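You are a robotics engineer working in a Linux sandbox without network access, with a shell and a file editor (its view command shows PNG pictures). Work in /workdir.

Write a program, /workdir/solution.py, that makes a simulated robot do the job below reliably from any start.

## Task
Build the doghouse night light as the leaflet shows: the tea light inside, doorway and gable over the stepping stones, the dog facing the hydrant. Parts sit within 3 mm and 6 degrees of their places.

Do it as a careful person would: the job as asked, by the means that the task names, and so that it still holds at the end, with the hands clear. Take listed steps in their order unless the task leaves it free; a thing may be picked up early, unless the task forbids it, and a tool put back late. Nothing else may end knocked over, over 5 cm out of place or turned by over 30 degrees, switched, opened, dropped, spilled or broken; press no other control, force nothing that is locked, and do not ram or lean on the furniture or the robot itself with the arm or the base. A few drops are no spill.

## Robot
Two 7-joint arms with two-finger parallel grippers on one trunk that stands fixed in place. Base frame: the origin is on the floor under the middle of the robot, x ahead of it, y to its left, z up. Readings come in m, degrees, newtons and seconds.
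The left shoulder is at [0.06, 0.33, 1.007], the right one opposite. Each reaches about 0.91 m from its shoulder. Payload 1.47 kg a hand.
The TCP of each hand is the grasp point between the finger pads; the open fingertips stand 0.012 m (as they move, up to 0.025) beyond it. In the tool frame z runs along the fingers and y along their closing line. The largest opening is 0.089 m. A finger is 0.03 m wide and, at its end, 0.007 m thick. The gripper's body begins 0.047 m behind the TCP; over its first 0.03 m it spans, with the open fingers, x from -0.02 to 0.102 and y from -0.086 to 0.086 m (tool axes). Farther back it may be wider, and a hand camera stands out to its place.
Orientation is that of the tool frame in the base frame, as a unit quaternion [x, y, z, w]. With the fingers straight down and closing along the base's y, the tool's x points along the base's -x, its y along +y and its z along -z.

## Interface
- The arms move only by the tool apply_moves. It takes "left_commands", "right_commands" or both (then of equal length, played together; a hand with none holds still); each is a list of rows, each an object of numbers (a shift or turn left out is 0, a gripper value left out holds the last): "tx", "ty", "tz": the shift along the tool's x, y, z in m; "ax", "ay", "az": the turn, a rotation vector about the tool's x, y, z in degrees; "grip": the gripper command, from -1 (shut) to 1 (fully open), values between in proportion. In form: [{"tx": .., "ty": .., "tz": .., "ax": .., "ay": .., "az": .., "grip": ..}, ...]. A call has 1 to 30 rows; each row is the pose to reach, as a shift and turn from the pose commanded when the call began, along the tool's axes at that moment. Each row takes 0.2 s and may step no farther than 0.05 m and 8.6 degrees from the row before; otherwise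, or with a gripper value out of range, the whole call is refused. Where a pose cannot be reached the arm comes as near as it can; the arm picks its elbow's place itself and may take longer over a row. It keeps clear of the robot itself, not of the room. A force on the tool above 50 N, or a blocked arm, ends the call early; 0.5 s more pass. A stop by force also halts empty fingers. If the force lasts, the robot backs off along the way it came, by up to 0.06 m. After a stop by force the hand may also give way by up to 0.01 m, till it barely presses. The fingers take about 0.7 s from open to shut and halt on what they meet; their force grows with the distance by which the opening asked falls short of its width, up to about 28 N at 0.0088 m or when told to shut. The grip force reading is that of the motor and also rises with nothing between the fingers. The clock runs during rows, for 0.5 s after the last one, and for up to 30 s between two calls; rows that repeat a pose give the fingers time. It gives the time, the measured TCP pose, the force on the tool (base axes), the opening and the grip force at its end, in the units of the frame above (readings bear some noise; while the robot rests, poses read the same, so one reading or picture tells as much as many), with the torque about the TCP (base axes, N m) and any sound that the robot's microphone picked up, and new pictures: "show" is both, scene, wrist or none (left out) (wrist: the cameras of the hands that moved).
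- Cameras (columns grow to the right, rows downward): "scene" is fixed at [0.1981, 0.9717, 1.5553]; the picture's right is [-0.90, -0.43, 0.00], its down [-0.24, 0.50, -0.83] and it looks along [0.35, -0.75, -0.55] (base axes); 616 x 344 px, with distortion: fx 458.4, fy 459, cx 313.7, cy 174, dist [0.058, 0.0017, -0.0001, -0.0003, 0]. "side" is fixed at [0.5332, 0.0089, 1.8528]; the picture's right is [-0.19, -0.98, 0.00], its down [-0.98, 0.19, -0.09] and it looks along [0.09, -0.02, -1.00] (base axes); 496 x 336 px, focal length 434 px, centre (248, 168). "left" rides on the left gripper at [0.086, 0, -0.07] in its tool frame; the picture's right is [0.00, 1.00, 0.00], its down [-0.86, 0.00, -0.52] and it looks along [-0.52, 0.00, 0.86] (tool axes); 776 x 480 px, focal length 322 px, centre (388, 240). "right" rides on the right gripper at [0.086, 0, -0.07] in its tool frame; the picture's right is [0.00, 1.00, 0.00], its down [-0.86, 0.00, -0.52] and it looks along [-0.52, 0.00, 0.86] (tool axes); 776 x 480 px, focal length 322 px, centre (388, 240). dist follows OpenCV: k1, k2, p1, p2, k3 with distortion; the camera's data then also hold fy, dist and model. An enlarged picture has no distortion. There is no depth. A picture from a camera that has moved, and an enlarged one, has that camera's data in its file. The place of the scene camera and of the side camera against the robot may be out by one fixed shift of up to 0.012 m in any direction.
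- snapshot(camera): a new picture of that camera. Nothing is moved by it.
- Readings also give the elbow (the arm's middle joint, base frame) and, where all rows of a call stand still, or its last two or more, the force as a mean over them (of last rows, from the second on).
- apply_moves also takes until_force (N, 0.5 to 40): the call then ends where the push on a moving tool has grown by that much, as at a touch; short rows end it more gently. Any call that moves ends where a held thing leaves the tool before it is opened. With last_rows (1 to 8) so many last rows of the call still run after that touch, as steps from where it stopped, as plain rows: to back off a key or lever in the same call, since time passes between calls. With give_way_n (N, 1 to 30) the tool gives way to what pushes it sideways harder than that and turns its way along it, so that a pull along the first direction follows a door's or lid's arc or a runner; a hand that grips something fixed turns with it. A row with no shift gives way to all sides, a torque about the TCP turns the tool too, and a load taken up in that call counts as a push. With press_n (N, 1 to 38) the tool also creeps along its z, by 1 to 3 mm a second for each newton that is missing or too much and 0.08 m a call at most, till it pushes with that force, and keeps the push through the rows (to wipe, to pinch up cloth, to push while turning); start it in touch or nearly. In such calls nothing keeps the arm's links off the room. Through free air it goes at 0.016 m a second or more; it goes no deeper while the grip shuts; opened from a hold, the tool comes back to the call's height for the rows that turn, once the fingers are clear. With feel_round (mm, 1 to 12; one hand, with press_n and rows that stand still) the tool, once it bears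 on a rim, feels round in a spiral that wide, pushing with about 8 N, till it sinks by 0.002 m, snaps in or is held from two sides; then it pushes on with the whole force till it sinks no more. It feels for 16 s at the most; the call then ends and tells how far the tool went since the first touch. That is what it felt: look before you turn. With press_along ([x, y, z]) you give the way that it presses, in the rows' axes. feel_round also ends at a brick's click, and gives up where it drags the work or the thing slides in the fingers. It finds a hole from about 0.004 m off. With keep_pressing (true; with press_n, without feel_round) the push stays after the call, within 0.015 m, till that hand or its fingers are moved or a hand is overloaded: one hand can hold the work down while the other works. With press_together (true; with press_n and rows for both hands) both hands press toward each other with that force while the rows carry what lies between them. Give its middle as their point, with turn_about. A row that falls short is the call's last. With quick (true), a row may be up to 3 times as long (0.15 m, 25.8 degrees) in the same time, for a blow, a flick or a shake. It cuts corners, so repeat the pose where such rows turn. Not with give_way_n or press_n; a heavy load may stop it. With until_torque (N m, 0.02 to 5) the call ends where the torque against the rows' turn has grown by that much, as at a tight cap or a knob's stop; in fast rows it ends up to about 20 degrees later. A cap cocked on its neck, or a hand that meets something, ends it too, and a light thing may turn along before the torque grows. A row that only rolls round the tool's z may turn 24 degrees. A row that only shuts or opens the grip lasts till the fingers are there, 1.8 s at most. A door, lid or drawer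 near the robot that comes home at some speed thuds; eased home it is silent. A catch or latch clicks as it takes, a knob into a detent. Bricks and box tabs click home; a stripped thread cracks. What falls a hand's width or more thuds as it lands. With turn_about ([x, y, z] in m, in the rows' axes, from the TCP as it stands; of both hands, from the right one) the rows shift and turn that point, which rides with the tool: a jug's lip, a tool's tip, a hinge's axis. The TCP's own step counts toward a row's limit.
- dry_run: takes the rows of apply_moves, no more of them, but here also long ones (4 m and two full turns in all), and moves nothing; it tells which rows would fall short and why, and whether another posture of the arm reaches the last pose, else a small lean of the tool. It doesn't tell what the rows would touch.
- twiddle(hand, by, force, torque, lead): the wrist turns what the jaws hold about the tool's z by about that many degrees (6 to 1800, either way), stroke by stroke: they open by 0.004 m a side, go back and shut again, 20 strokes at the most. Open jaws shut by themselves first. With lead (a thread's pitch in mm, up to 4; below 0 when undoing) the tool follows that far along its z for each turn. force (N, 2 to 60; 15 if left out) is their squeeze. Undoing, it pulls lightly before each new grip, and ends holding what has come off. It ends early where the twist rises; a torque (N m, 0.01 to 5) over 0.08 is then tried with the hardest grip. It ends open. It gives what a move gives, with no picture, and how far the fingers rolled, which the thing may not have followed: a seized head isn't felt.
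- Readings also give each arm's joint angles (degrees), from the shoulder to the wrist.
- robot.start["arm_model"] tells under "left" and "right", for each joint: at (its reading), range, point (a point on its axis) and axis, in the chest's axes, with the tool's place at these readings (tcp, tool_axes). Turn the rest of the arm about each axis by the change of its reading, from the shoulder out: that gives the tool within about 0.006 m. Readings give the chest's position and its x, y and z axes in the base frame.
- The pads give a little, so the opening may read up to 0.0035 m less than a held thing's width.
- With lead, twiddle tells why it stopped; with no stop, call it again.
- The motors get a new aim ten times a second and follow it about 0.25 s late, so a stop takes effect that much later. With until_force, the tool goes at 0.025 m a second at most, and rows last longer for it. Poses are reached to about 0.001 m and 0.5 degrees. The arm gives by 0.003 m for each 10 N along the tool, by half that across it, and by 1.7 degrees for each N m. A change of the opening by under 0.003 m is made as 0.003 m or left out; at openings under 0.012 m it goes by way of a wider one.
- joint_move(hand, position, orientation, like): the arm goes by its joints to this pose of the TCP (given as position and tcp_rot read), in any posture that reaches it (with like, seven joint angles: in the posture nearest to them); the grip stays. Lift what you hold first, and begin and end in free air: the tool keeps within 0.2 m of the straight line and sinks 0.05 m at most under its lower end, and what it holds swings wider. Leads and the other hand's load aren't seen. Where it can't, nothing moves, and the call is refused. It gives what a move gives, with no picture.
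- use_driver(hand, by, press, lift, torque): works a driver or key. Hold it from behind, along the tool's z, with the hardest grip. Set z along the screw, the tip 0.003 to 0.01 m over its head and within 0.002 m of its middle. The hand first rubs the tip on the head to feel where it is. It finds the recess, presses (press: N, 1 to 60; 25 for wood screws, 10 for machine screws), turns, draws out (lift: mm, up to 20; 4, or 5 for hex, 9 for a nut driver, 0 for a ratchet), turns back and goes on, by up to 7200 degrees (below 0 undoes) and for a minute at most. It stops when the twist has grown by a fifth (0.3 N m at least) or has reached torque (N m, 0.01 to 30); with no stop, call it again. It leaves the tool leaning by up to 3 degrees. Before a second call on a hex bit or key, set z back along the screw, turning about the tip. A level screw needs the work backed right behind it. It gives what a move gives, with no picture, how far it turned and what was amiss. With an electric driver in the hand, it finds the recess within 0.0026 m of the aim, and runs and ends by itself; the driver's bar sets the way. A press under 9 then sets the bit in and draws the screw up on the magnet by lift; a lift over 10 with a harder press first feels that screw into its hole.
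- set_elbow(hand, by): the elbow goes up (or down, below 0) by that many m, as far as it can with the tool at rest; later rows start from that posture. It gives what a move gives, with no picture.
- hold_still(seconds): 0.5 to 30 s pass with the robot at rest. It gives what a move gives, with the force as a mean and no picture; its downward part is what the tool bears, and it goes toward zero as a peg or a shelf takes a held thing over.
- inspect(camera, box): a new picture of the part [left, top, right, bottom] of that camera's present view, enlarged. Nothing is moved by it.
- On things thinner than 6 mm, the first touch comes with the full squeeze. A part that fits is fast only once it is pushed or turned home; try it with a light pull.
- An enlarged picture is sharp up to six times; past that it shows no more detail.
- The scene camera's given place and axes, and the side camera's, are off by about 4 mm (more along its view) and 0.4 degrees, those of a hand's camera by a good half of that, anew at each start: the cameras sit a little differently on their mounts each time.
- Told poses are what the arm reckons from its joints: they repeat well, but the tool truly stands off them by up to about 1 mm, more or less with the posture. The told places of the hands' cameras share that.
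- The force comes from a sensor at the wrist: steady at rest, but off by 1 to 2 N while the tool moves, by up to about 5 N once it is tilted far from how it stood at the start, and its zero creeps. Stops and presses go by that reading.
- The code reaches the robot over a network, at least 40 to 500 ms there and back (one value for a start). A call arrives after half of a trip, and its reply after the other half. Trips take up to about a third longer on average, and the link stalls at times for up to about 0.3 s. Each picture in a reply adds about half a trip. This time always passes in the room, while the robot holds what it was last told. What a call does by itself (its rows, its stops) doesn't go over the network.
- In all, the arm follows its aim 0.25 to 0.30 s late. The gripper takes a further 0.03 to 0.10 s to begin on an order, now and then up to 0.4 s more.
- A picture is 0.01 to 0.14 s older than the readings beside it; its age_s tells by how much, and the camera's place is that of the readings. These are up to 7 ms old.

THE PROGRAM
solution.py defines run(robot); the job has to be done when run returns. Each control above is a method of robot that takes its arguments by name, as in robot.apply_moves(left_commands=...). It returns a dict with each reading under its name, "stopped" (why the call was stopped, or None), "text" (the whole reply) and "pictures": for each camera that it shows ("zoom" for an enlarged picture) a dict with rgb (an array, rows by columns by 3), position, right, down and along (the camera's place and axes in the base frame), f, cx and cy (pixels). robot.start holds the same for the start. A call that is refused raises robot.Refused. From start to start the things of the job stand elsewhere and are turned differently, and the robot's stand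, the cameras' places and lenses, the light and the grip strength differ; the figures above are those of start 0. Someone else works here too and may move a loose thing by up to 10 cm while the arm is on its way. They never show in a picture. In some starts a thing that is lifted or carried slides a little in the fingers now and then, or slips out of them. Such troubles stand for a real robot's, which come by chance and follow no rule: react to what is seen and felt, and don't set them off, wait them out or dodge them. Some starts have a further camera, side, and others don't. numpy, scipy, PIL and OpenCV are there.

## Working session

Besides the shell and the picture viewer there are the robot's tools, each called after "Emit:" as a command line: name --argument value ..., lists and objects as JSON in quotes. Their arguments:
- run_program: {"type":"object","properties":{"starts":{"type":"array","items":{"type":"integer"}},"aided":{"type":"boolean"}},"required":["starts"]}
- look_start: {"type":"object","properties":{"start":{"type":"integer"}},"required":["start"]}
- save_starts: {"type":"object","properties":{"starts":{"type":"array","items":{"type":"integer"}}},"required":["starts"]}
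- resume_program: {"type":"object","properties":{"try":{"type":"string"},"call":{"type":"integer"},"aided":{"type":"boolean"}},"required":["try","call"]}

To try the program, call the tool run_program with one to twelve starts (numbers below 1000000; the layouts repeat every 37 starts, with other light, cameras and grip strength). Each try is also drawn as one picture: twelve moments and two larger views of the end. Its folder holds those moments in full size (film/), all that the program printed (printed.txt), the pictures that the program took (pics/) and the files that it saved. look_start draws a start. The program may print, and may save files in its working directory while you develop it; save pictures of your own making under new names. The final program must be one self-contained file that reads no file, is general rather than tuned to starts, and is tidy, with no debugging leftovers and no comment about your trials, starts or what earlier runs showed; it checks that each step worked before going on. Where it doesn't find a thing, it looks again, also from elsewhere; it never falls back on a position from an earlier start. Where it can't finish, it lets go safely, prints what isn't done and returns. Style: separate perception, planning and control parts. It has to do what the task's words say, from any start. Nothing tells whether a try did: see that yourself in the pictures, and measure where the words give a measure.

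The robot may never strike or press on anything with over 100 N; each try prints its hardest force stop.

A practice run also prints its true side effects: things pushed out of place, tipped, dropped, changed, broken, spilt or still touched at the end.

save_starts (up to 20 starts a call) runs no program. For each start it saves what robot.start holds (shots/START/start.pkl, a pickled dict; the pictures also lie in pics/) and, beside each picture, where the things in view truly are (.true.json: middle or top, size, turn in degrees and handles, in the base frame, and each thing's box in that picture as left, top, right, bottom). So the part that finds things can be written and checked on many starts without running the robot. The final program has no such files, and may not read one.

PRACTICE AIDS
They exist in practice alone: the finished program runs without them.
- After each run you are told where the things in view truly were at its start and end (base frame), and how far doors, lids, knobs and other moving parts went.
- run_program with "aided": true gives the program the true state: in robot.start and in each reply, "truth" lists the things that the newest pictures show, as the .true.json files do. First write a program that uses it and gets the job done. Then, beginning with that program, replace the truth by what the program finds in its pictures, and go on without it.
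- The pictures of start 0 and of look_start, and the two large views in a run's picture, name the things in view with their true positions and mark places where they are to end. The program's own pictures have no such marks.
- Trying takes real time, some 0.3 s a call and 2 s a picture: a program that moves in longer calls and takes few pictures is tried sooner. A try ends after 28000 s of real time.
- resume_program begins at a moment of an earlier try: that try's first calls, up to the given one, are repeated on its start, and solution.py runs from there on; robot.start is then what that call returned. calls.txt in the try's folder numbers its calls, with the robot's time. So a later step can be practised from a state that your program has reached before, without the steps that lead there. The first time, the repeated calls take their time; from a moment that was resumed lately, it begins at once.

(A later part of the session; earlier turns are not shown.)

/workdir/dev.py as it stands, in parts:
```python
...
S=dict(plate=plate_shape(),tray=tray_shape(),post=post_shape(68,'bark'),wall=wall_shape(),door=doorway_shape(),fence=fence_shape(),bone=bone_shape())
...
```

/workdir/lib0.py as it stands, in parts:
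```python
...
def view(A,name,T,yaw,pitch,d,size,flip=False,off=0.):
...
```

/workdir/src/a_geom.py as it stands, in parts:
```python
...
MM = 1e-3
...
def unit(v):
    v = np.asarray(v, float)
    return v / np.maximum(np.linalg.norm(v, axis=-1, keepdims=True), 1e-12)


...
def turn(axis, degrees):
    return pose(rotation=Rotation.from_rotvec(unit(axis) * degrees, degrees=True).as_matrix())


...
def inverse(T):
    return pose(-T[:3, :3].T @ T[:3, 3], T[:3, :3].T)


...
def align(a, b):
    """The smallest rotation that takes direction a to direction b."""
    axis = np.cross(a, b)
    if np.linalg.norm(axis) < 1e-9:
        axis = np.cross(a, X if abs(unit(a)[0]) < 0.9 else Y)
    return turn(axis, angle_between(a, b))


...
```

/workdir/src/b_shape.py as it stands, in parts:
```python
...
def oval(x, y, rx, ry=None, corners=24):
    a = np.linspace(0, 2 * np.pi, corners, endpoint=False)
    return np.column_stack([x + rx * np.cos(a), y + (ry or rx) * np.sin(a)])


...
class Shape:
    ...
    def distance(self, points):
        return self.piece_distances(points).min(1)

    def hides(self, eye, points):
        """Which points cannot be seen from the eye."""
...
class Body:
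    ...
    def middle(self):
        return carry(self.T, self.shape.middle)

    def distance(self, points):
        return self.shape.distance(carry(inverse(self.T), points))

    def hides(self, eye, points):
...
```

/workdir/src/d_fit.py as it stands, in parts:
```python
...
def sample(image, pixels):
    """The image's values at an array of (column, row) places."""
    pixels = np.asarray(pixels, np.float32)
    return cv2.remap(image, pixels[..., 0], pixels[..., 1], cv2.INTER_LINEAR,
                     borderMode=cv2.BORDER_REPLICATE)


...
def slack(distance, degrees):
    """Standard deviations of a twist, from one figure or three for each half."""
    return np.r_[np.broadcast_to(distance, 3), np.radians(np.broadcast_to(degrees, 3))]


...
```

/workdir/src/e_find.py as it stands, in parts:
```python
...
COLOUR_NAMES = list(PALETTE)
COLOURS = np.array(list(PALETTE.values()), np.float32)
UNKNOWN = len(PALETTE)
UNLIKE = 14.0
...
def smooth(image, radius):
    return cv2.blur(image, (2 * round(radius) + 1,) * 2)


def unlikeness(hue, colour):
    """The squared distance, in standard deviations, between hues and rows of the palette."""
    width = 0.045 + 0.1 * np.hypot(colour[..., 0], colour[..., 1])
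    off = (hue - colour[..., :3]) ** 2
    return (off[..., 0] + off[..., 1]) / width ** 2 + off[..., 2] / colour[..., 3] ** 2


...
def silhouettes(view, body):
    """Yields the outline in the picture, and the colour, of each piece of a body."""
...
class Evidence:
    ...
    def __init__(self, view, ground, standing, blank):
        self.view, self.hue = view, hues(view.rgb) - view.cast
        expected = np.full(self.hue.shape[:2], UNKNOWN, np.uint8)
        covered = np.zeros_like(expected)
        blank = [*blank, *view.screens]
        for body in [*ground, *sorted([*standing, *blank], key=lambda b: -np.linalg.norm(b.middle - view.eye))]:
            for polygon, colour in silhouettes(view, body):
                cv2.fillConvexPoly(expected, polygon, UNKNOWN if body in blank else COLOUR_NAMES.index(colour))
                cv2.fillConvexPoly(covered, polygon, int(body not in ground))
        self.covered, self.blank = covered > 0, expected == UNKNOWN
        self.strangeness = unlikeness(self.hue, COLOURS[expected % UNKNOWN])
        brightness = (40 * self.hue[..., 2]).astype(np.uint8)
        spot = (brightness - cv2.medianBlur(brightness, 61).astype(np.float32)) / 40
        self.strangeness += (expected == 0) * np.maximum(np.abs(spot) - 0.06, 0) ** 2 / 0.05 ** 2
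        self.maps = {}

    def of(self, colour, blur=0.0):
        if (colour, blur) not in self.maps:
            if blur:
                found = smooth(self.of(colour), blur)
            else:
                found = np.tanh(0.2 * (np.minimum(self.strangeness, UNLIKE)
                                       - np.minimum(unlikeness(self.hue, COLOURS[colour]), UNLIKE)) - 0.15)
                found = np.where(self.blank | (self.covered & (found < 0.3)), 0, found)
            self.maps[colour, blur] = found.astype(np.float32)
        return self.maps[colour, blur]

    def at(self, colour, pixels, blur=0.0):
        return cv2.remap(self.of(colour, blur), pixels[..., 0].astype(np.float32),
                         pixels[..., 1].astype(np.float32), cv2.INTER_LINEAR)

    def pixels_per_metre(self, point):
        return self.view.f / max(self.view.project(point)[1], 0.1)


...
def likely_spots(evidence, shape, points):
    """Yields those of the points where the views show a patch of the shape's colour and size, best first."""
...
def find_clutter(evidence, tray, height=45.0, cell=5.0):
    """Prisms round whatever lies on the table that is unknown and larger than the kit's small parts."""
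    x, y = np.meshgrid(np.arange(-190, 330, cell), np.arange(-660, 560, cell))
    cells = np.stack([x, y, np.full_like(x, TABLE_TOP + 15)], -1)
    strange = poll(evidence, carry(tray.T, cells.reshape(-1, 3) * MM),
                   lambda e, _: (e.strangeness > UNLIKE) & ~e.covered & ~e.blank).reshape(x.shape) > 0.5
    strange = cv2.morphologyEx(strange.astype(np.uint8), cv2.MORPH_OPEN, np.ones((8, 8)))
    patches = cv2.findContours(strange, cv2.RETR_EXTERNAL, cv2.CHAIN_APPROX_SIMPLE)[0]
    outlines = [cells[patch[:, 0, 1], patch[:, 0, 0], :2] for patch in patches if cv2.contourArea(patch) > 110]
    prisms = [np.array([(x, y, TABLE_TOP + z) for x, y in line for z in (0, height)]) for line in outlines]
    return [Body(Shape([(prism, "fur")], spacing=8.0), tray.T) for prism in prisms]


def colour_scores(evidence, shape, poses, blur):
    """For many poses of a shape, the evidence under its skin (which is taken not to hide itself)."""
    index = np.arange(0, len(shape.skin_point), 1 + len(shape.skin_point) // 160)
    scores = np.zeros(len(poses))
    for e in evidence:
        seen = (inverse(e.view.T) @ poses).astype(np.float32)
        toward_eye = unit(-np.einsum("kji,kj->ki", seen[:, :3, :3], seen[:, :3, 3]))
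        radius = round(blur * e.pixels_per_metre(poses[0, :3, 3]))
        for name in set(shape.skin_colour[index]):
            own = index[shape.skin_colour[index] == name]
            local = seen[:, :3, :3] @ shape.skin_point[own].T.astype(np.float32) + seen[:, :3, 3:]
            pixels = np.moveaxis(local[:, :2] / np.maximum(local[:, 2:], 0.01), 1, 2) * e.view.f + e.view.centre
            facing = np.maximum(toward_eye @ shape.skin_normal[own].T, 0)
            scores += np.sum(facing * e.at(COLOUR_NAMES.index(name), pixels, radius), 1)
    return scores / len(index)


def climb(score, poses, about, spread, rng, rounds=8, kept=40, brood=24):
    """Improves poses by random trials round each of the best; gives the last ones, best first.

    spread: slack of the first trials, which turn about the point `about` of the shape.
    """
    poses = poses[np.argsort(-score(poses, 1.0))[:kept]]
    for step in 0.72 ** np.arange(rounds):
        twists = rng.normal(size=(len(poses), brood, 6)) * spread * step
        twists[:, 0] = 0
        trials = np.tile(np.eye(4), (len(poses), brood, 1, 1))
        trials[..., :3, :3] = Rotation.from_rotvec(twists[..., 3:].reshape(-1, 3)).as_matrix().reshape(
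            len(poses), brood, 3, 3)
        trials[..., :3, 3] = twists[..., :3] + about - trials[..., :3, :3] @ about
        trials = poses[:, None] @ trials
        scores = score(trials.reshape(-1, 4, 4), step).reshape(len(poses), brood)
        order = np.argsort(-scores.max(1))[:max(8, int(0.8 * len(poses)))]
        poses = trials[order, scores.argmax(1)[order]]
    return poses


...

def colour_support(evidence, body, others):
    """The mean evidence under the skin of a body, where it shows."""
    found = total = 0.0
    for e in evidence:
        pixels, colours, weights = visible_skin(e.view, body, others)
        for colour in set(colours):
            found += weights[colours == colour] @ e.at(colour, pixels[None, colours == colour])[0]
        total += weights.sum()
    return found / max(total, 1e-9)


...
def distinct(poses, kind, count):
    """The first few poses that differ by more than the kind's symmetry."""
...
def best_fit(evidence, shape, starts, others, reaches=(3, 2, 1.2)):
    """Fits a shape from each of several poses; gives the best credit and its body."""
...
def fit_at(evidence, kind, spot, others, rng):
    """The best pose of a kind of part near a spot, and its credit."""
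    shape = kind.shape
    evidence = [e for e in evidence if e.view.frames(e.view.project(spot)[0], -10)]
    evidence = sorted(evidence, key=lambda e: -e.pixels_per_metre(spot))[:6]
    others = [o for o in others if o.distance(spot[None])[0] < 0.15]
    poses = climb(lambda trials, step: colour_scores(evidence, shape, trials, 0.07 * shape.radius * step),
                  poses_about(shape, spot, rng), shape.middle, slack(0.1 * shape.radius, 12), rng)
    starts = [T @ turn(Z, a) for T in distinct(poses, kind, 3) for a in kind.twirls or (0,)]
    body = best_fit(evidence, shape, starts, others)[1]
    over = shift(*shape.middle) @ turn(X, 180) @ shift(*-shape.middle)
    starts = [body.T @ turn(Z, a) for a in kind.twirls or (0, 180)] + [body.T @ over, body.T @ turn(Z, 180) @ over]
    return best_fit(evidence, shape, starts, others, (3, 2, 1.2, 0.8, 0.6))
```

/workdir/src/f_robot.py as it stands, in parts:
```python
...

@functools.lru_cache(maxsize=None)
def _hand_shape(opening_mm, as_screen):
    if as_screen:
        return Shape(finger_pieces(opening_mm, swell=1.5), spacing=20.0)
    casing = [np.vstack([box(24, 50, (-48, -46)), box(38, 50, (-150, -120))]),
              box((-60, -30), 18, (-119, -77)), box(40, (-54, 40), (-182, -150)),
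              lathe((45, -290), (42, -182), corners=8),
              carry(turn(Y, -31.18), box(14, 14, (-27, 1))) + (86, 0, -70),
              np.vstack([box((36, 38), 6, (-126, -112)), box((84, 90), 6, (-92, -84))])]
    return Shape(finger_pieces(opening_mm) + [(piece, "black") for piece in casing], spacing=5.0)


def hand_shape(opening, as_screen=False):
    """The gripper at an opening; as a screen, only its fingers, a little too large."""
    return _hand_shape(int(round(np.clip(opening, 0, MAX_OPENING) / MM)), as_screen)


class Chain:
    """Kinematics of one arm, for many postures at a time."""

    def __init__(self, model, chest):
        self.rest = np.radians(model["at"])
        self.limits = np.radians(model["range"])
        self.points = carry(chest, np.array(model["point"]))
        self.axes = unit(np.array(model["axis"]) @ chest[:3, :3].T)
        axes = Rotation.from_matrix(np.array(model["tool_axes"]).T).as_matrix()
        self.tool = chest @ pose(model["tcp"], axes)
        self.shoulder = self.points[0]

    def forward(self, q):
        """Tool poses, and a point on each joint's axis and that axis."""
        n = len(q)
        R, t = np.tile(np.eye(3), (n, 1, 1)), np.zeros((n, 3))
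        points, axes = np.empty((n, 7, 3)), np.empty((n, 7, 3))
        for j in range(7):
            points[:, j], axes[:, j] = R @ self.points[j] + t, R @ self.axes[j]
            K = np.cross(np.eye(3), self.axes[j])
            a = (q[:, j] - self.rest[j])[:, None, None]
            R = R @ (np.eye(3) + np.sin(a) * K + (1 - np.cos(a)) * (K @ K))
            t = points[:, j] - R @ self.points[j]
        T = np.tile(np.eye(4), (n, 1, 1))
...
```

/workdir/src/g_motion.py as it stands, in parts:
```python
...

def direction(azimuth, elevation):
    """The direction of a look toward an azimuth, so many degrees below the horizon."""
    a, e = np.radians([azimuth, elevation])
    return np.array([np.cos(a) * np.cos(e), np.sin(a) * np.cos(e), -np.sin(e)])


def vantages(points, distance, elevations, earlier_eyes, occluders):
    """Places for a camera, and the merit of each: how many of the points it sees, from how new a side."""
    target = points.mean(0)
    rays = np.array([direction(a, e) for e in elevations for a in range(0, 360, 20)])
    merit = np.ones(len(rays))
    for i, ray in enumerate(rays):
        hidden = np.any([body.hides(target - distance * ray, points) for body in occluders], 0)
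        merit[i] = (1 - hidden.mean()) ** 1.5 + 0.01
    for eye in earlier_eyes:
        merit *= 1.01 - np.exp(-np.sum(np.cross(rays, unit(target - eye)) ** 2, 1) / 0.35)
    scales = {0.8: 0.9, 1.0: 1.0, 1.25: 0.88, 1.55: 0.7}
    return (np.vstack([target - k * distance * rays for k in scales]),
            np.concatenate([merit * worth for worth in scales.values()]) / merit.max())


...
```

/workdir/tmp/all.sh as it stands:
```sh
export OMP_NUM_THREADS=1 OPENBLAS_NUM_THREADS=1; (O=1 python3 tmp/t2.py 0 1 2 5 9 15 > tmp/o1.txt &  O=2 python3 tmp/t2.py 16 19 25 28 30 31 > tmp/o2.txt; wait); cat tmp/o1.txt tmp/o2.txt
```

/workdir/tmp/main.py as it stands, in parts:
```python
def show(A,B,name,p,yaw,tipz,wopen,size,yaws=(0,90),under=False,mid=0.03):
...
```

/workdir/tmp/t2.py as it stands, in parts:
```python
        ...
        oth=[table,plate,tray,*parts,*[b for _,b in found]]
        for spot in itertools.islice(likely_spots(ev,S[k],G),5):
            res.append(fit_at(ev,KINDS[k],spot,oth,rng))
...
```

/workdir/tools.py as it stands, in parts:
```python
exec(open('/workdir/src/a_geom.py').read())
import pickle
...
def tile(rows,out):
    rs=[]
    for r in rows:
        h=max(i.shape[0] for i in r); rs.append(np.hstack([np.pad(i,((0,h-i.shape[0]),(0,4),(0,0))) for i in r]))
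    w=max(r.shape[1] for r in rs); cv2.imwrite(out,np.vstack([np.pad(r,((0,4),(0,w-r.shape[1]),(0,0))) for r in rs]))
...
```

View /workdir/tmp/m3.png

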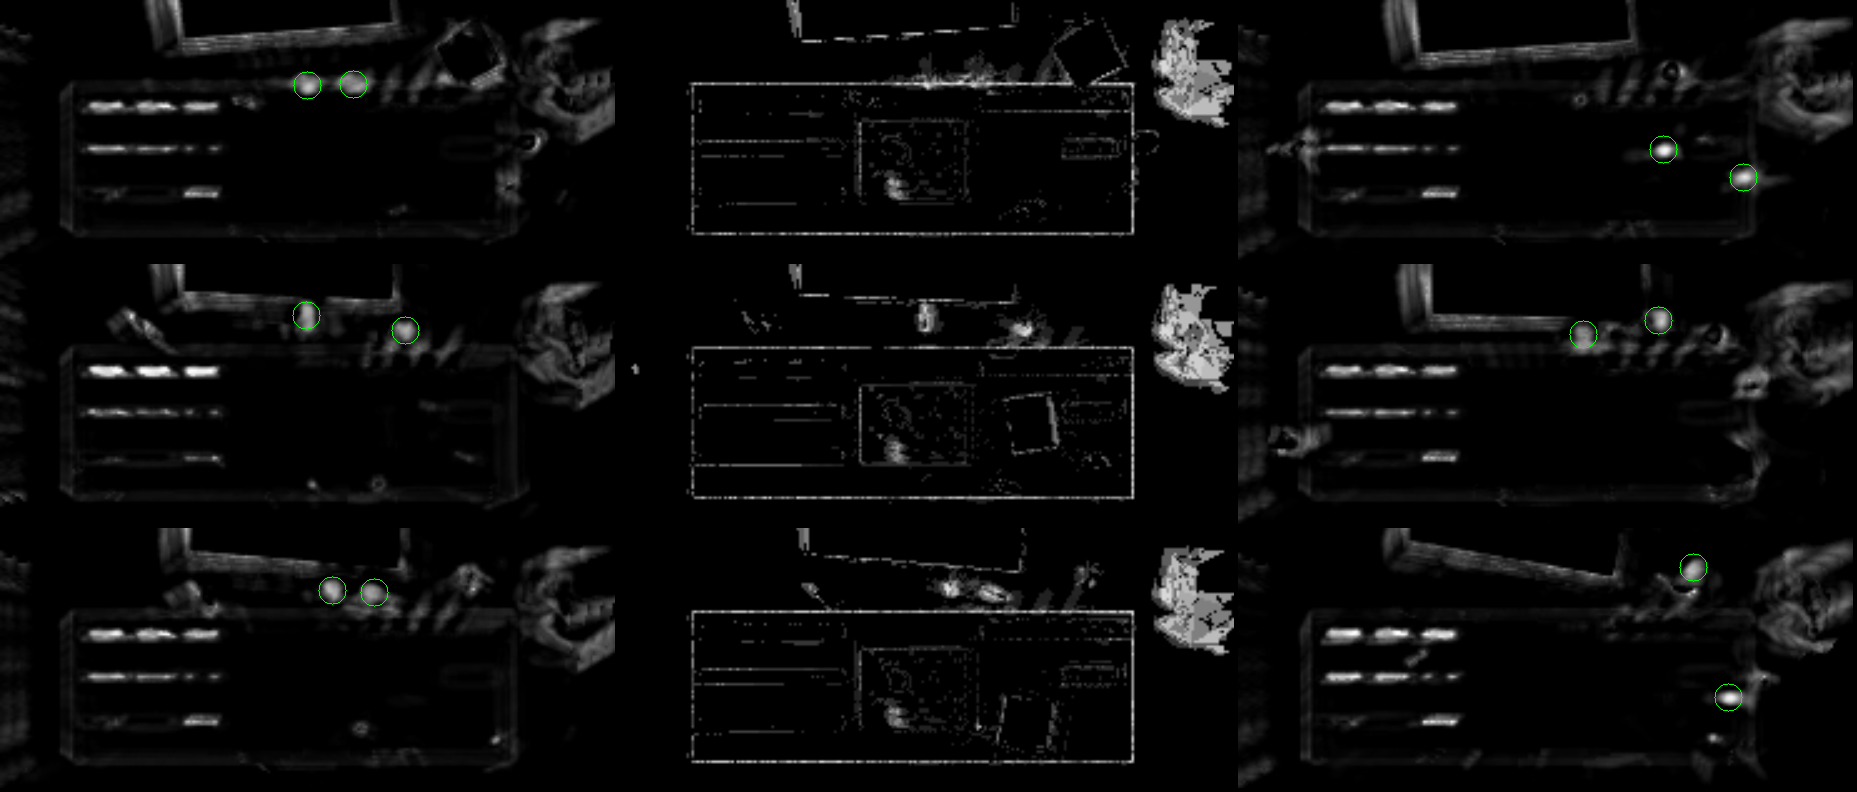

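```bash
cd /workdir && python3 - <<'E'
s=open('src/e_find.py').read()
i=s.index("        expected = np.full(self.hue"); j=s.index("        self.maps = {}")
s=s[:i]+'''        floor = self._paint(ground)
        front = self._paint(sorted(standing, key=lambda body: -np.linalg.norm(body.middle - view.eye)))
        self.covered = front != UNKNOWN
        self.blank = (floor == UNKNOWN) | (self._paint([*blank, *view.screens]) != UNKNOWN)
        brightness = (40 * self.hue[..., 2]).astype(np.uint8)
        spot = np.abs(brightness - cv2.medianBlur(brightness, 61).astype(np.float32)) / 40
        self.strangeness = unlikeness(self.hue, COLOURS[floor % UNKNOWN])
        self.strangeness += (floor == COLOUR_NAMES.index("table")) * (np.maximum(spot - 0.06, 0) / 0.05) ** 2
        self.strangeness[self.covered] = np.minimum(
            self.strangeness[self.covered], unlikeness(self.hue[self.covered], COLOURS[front[self.covered]]))
'''+s[j:]
s=s.replace('''    def of(self, colour, blur=0.0):''','''    def _paint(self, bodies):
        painting = np.full(self.hue.shape[:2], UNKNOWN, np.uint8)
        for body in bodies:
            for polygon, colour in silhouettes(self.view, body):
                cv2.fillConvexPoly(painting, polygon, COLOUR_NAMES.index(colour))
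        return painting

    def of(self, colour, blur=0.0):''')
s=s.replace(".reshape(x.shape) > 0.5",".reshape(x.shape) > 0.3")
s=s.replace("np.ones((8, 8)))","np.ones((9, 9)))")
open('src/e_find.py','w').write(s)
s=open('src/f_robot.py').read()
s=s.replace('"black"','"mat"')
open('src/f_robot.py','w').write(s)
s=open('tmp/t2.py').read()
s=s.replace("likely_spots(ev,S[k],G)","likely_spots(ev,S[k],G[np.min([o.distance(G) for o in oth],0)>2*MM])")
open('tmp/t2.py','w').write(s)
E
time bash tmp/all.sh
```

```text
0 |ro 74 t1[] |te 88 t21 |tr 88 t0 |hy 72 t0 |do 60 t1 e2 |fp 32,31,21,9,10 t166 e7 |fp 21,23,8,14,15 t46 e8
1 |ro 78 t1[] |te 94 t1 |tr 81 t90 |hy 68 t0 |do 53,15,5,20,10 t1 |fp 79 t0 |fp 25,25,40,21,34 t171 e6
2 |ro 79 t3[([0.06, -0.64], [0.12, -0.56])] |te 84 t1 |tr 84 t90 |hy 67 t0 |do 66 t1 |fp 19,21,6,23,19 t104 e239 |fp 19,16,7,20,6 t50 e20
5 |ro 74 t1[] |te 92 t1 |tr 80 t91 |hy 70 t0 |do 67 t1 |fp 38,33,16,8,22 t3 e4 |fp 16,11,11,17,13 t75 e136
9 |ro 64 t1[([0.08, -0.63], [0.2, -0.53])] |te 75 t1 |tr 69 t97 |hy 75 t0 |do 7,66 t1 |fp 70 t0 |fp 45,6,18,23,25 t12
15 |ro 76 t0[] |te 87 t1 |tr 79 t91 |hy 71 t0 |do 60 t1 |fp 18,21,65 t88 |fp 19,10,20,8,19 t82 e238
16 |ro 69 t1[([0.06, -0.63], [0.2, -0.56])] |te 81 t1 |tr 71 t90 |hy 59,59,20,8 t1 |do 2,69 t0 |fp 72 t0 e2 |fp 6,25,27,10,4 t82 e195
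19 |ro 73 t12[([0.06, -0.64], [0.12, -0.58])] |te 91 t0 |tr 88 t0 |hy 72 t0 |do 54,15,13,54,13 t1 e2 |fp 47,28,28,35,13 t180 e2 |fp 79 t0
25 |ro 68 t1[([0.06, -0.66], [0.2, -0.55])] |te 82 t1 |tr 73 t2 |hy 61 t1 |do 13,25,20,61 t89 e2 |fp 13,8,24,29,33 t90 e226 |fp 31,10,13,24,14 t15 e4
28 |ro 69 t1[] |te 85 t1 |tr 81 t1 |hy 70 t0 |do 64 t1 |fp 18,61 t90 |fp 18,16,8,11,23 t85 e367
30 |ro 73 t1[] |te 79 t26 |tr 75 t91 |hy 70 t0 |do 16,63 t40 e2 |fp 77 t0 |fp 18,3,18,19,22 t121 e602
31 |ro 71 t1[] |te 69 t0 |tr 83 t90 |hy 67 t0 |do 65 t11 |fp 73 t1 |fp 80 t0
real	1m33.541s
user	2m57.092s
sys	0m4.544s
```

```bash
cd /workdir && python3 - <<'E'
s=open('src/e_find.py').read()
i=s.index("    def of(self, colour, blur=0.0):"); j=s.index("    def pixels_per_metre")
s=s[:i]+'''    def of(self, colour):
        if colour not in self.maps:
            found = np.tanh(0.2 * (np.minimum(self.strangeness, UNLIKE)
                                   - np.minimum(unlikeness(self.hue, COLOURS[colour]), UNLIKE)) - 0.15)
            self.maps[colour] = np.where(self.blank | (self.covered & (found < 0.3)), 0, found).astype(np.float32)
        return self.maps[colour]

    @functools.cached_property
    def grain(self):
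        """For each pixel, the cosine and sine of twice its gradient's angle, times how much of an edge it is."""
        dx, dy = (cv2.Sobel(self.view.tones, cv2.CV_32F, *order) / 8 for order in ((1, 0), (0, 1)))
        size = np.sqrt(np.sum(dx * dx + dy * dy, 2))
        strength = ~self.blank / (smooth(size, 3) + 0.25) / (size + 1e-3)
        return np.dstack([np.sum(dx * dx - dy * dy, 2), np.sum(2 * dx * dy, 2)]) * strength[..., None]

'''+s[j:]
i=s.index("def colour_scores"); j=s.index("def climb")
s=s[:i]+'''@functools.lru_cache(maxsize=None)
class Template:
    """For many directions from which a shape may be seen, samples of the skin and the edges that show."""

    def __init__(self, shape, count=400, samples=90):
        rank = np.arange(count) + 0.5
        self.directions = np.array([direction(137.508 * k, np.degrees(np.arcsin(2 * k / count - 1))) for k in rank])
        self.colours, colour = np.unique([COLOUR_NAMES.index(c) for c in shape.skin_colour], return_inverse=True)
        skin, edges, areas = [], [], []
        rng = np.random.default_rng(0)
        for toward_eye in self.directions:
            eye = shape.middle + 0.4 * toward_eye
            facing = np.maximum(shape.skin_normal @ toward_eye, 0)
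            drawn = rng.choice(len(facing), 2 * samples, p=facing / facing.sum())
            shown = drawn[~shape.hides(eye, shape.skin_point[drawn] + 0.2 * MM * shape.skin_normal[drawn])]
            skin.append(np.resize(shown, samples))
            areas.append(facing.sum() * len(shown))
            front1, front2 = shape.edge_n1 @ toward_eye > 0, shape.edge_n2 @ toward_eye > 0
            worth = np.where(front1 != front2, 1.0, 0.6 * (front1 & shape.edge_is_sharp)) * shape.edge_length
            worth *= np.linalg.norm(np.cross(shape.edge_along, toward_eye), axis=1)
            drawn = rng.choice(len(worth), 3 * samples, p=worth / worth.sum())
            lifted = shape.edge_point[drawn] + 0.2 * MM * unit(shape.edge_n1[drawn] + shape.edge_n2[drawn])
            edges.append(np.resize(drawn[~shape.hides(eye, lifted)], samples))
        self.area, self.colour = np.array(areas) / np.mean(areas), colour[skin]
        ends = shape.edge_point[edges] + MM * shape.edge_along[edges]
        self.points = np.hstack([shape.skin_point[skin], shape.edge_point[edges], ends]).astype(np.float32)

    def scores(self, evidence, poses, blur):
        """For many poses, how well colours and edges agree with the views, blurred by so many metres."""
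        scores = np.zeros(len(poses))
        for e in evidence:
            seen = (inverse(e.view.T) @ poses).astype(np.float32)
            side = (-np.einsum("kji,kj->ki", seen[:, :3, :3], seen[:, :3, 3]) @ self.directions.T).argmax(1)
            local = seen[:, :3, :3] @ self.points[side].transpose(0, 2, 1) + seen[:, :3, 3:]
            pixels = local[:, :2] / np.maximum(local[:, 2:], 0.01) * np.float32(e.view.f)
            skin, edge, end = np.split(pixels + e.view.centre.astype(np.float32)[:, None], 3, axis=2)
            radius = blur * e.pixels_per_metre(poses[0, :3, 3])
            for k, colour in enumerate(self.colours):
                found = cv2.remap(smooth(e.of(colour), radius), skin[:, 0], skin[:, 1], cv2.INTER_NEAREST)
                scores += self.area[side] * np.mean(found * (self.colour[side] == k), 1)
            grain = cv2.remap(smooth(e.grain, 0.6 * radius), edge[:, 0], edge[:, 1], cv2.INTER_LINEAR)
            dx, dy = (end - edge).swapaxes(0, 1)
            agree = (grain[..., 0] * (dy * dy - dx * dx) - grain[..., 1] * 2 * dx * dy) / (dx * dx + dy * dy + 1e-6)
            scores += 1.5 * agree.mean(1)
        return scores


'''+s[j:]
i=s.index("def climb"); j=s.index("def colour_support")
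s=s[:i]+'''def climb(evidence, shape, poses, rng, rounds=7, brood=40):
    """Improves poses by random trials round each of the best; gives the last ones, best first."""
    template = Template(shape)
    poses = poses[np.argsort(-template.scores(evidence, poses, 0.05 * shape.radius))[:40]]
    for step in 0.75 ** np.arange(rounds):
        twists = rng.normal(size=(len(poses), brood, 6)) * slack(0.08 * shape.radius, 9) * step
        twists *= rng.random(twists.shape) < 0.6
        twists[:, 0] = 0
        turns = Rotation.from_rotvec(twists[..., 3:].reshape(-1, 3)).as_matrix()
        trials = poses[:, None] @ posed(shape, turns, shape.middle + twists[..., :3].reshape(-1, 3)).reshape(
            len(poses), brood, 4, 4)
        scores = template.scores(evidence, trials.reshape(-1, 4, 4), 0.05 * shape.radius * step)
        scores = scores.reshape(len(poses), brood)
        order = np.argsort(-scores.max(1))[:max(8, int(0.75 * len(poses)))]
        poses = trials[order, scores.argmax(1)[order]]
    return poses


def posed(shape, turns, middles):
    """Poses of a shape, from their rotations and the places of its middle."""
    poses = np.tile(np.eye(4), (len(turns), 1, 1))
    poses[:, :3, :3], poses[:, :3, 3] = turns, middles - turns @ shape.middle
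    return poses


def poses_about(shape, spot, levels, rng, count=5000):
    """Poses of a shape round a spot: most of them upright or on a side, on one of the levels; some anyhow."""
    sides = np.array([align(up, Z)[:3, :3] for up in (Z, Z, Z, X, -X, Y, -Y)])
    turns = Rotation.from_rotvec(np.outer(rng.uniform(-np.pi, np.pi, count), Z)).as_matrix()
    turns = turns @ sides[rng.integers(len(sides), size=count)]
    anyhow = count // 4
    turns[:anyhow] = Rotation.from_quat(rng.normal(size=(anyhow, 4))).as_matrix()
    poses = posed(shape, turns, spot + 0.16 * shape.radius * rng.normal(size=(count, 3)))
    lowest = (turns[anyhow:, 2] @ shape.corners.T).min(1)
    poses[anyhow:, 2, 3] = rng.choice(levels, count - anyhow) - lowest
    return poses


def levels_near(spot, ground):
    """The heights of the level faces of the ground round a spot."""
    heights = np.arange(0.03, -0.08, -0.5 * MM) + spot[2]
    columns = [np.column_stack([np.tile(spot[:2] + offset, (len(heights), 1)), heights])
               for offset in oval(0, 0, 0.012, corners=6)]
    return [heights[(np.min([body.distance(column) for body in ground], 0) < 0).argmax()] for column in columns]


'''+s[j:]
s=s.replace("e.at(colour, pixels[None, colours == colour])[0]","sample(e.of(colour), pixels[None, colours == colour])[0]")
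s=s.replace('''    poses = climb(lambda trials, step: colour_scores(evidence, shape, trials, 0.07 * shape.radius * step),
                  poses_about(shape, spot, rng), shape.middle, slack(0.1 * shape.radius, 12), rng)
    starts = [T @ turn(Z, a) for T in distinct(poses, kind, 3) for a in kind.twirls or (0,)]
    body = best_fit(evidence, shape, starts, others)[1]
''','''    poses = climb(evidence, shape, poses_about(shape, spot, levels_near(spot, others), rng), rng)
    body = best_fit(evidence, shape, distinct(poses, kind, 4), others, (2, 1.2, 0.8))[1]
''')
s=s.replace("others, (3, 2, 1.2, 0.8, 0.6))","others, (2, 1.2, 0.8, 0.6))")
open('src/e_find.py','w').write(s)
s=open('src/g_motion.py').read()
i=s.index("def direction(azimuth"); j=s.index("def vantages")
d=s[i:j]; open('src/g_motion.py','w').write(s[:i]+s[j:])
s=open('src/a_geom.py').read()
open('src/a_geom.py','w').write(s.rstrip('\n')+'\n\n\n'+d.rstrip('\n')+'\n')
E
time bash tmp/all.sh
```

```text
0 |ro 74 t1[] |te 88 t21 |tr 89 t0 |hy 72 t0 |do 60 t1 e2 |fp 80 t0 |fp 30,78 t0
1 |ro 78 t1[] |te 94 t1 |tr 81 t90 |hy 68 t0 |do 53,17,25,8,29 t1 |fp 79 t0 |fp 21,27,71 t0
2 |ro 79 t3[([0.06, -0.64], [0.12, -0.56])] |te 84 t1 |tr 84 t90 |hy 67 t0 |do 66 t1 |fp 75 t0 |fp 70 t0
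5 |ro 74 t1[] |te 92 t1 |tr 80 t91 |hy 72 t0 |do 67 t1 |fp 80 t0 |fp 71 t0
9 |ro 64 t1[([0.08, -0.63], [0.2, -0.53])] |te 75 t1 |tr 69 t97 |hy 75 t0 |do 19,66 t1 |fp 71 t0 |fp 65 t0
15 |ro 76 t0[] |te 87 t1 |tr 79 t91 |hy 71 t0 |do 60 t1 |fp 67 t0 |fp 71 t90
16 |ro 69 t1[([0.06, -0.63], [0.2, -0.56])] |te 81 t2 |tr 72 t90 |hy 58,59,15,19 t1 |do 8,69 t0 |fp 72 t0 e2 |fp 68 t92 e3
19 |ro 73 t12[([0.06, -0.64], [0.12, -0.58])] |te 91 t0 |tr 88 t0 |hy 72 t0 |do 54,18,14,54,14 t1 e2 |fp 77 t0 |fp 79 t0
25 |ro 68 t1[([0.06, -0.66], [0.2, -0.55])] |te 81 t1 |tr 73 t2 |hy 61 t1 |do 16,24,28,61 t89 e2 |fp 71 t0 |fp 23,19,18,30,75 t0
28 |ro 69 t1[] |te 85 t1 |tr 81 t1 |hy 70 t0 |do 63 t1 |fp 70 t1 |fp 61 t90
30 |ro 73 t1[] |te 80 t26 |tr 75 t91 |hy 70 t0 |do 18,63 t40 e2 |fp 77 t0 |fp 68 t1
31 |ro 71 t1[] |te 69 t0 |tr 83 t90 |hy 67 t0 |do 65 t11 |fp 73 t1 |fp 80 t0
real	1m33.218s
user	2m52.594s
sys	0m5.052s
```

```bash
cd /workdir && python3 -c "
import cv2,numpy as np
a=cv2.imread('tmp/m2.png'); cv2.imwrite('tmp/m3.png',a)"
```

```text
(no output)
```

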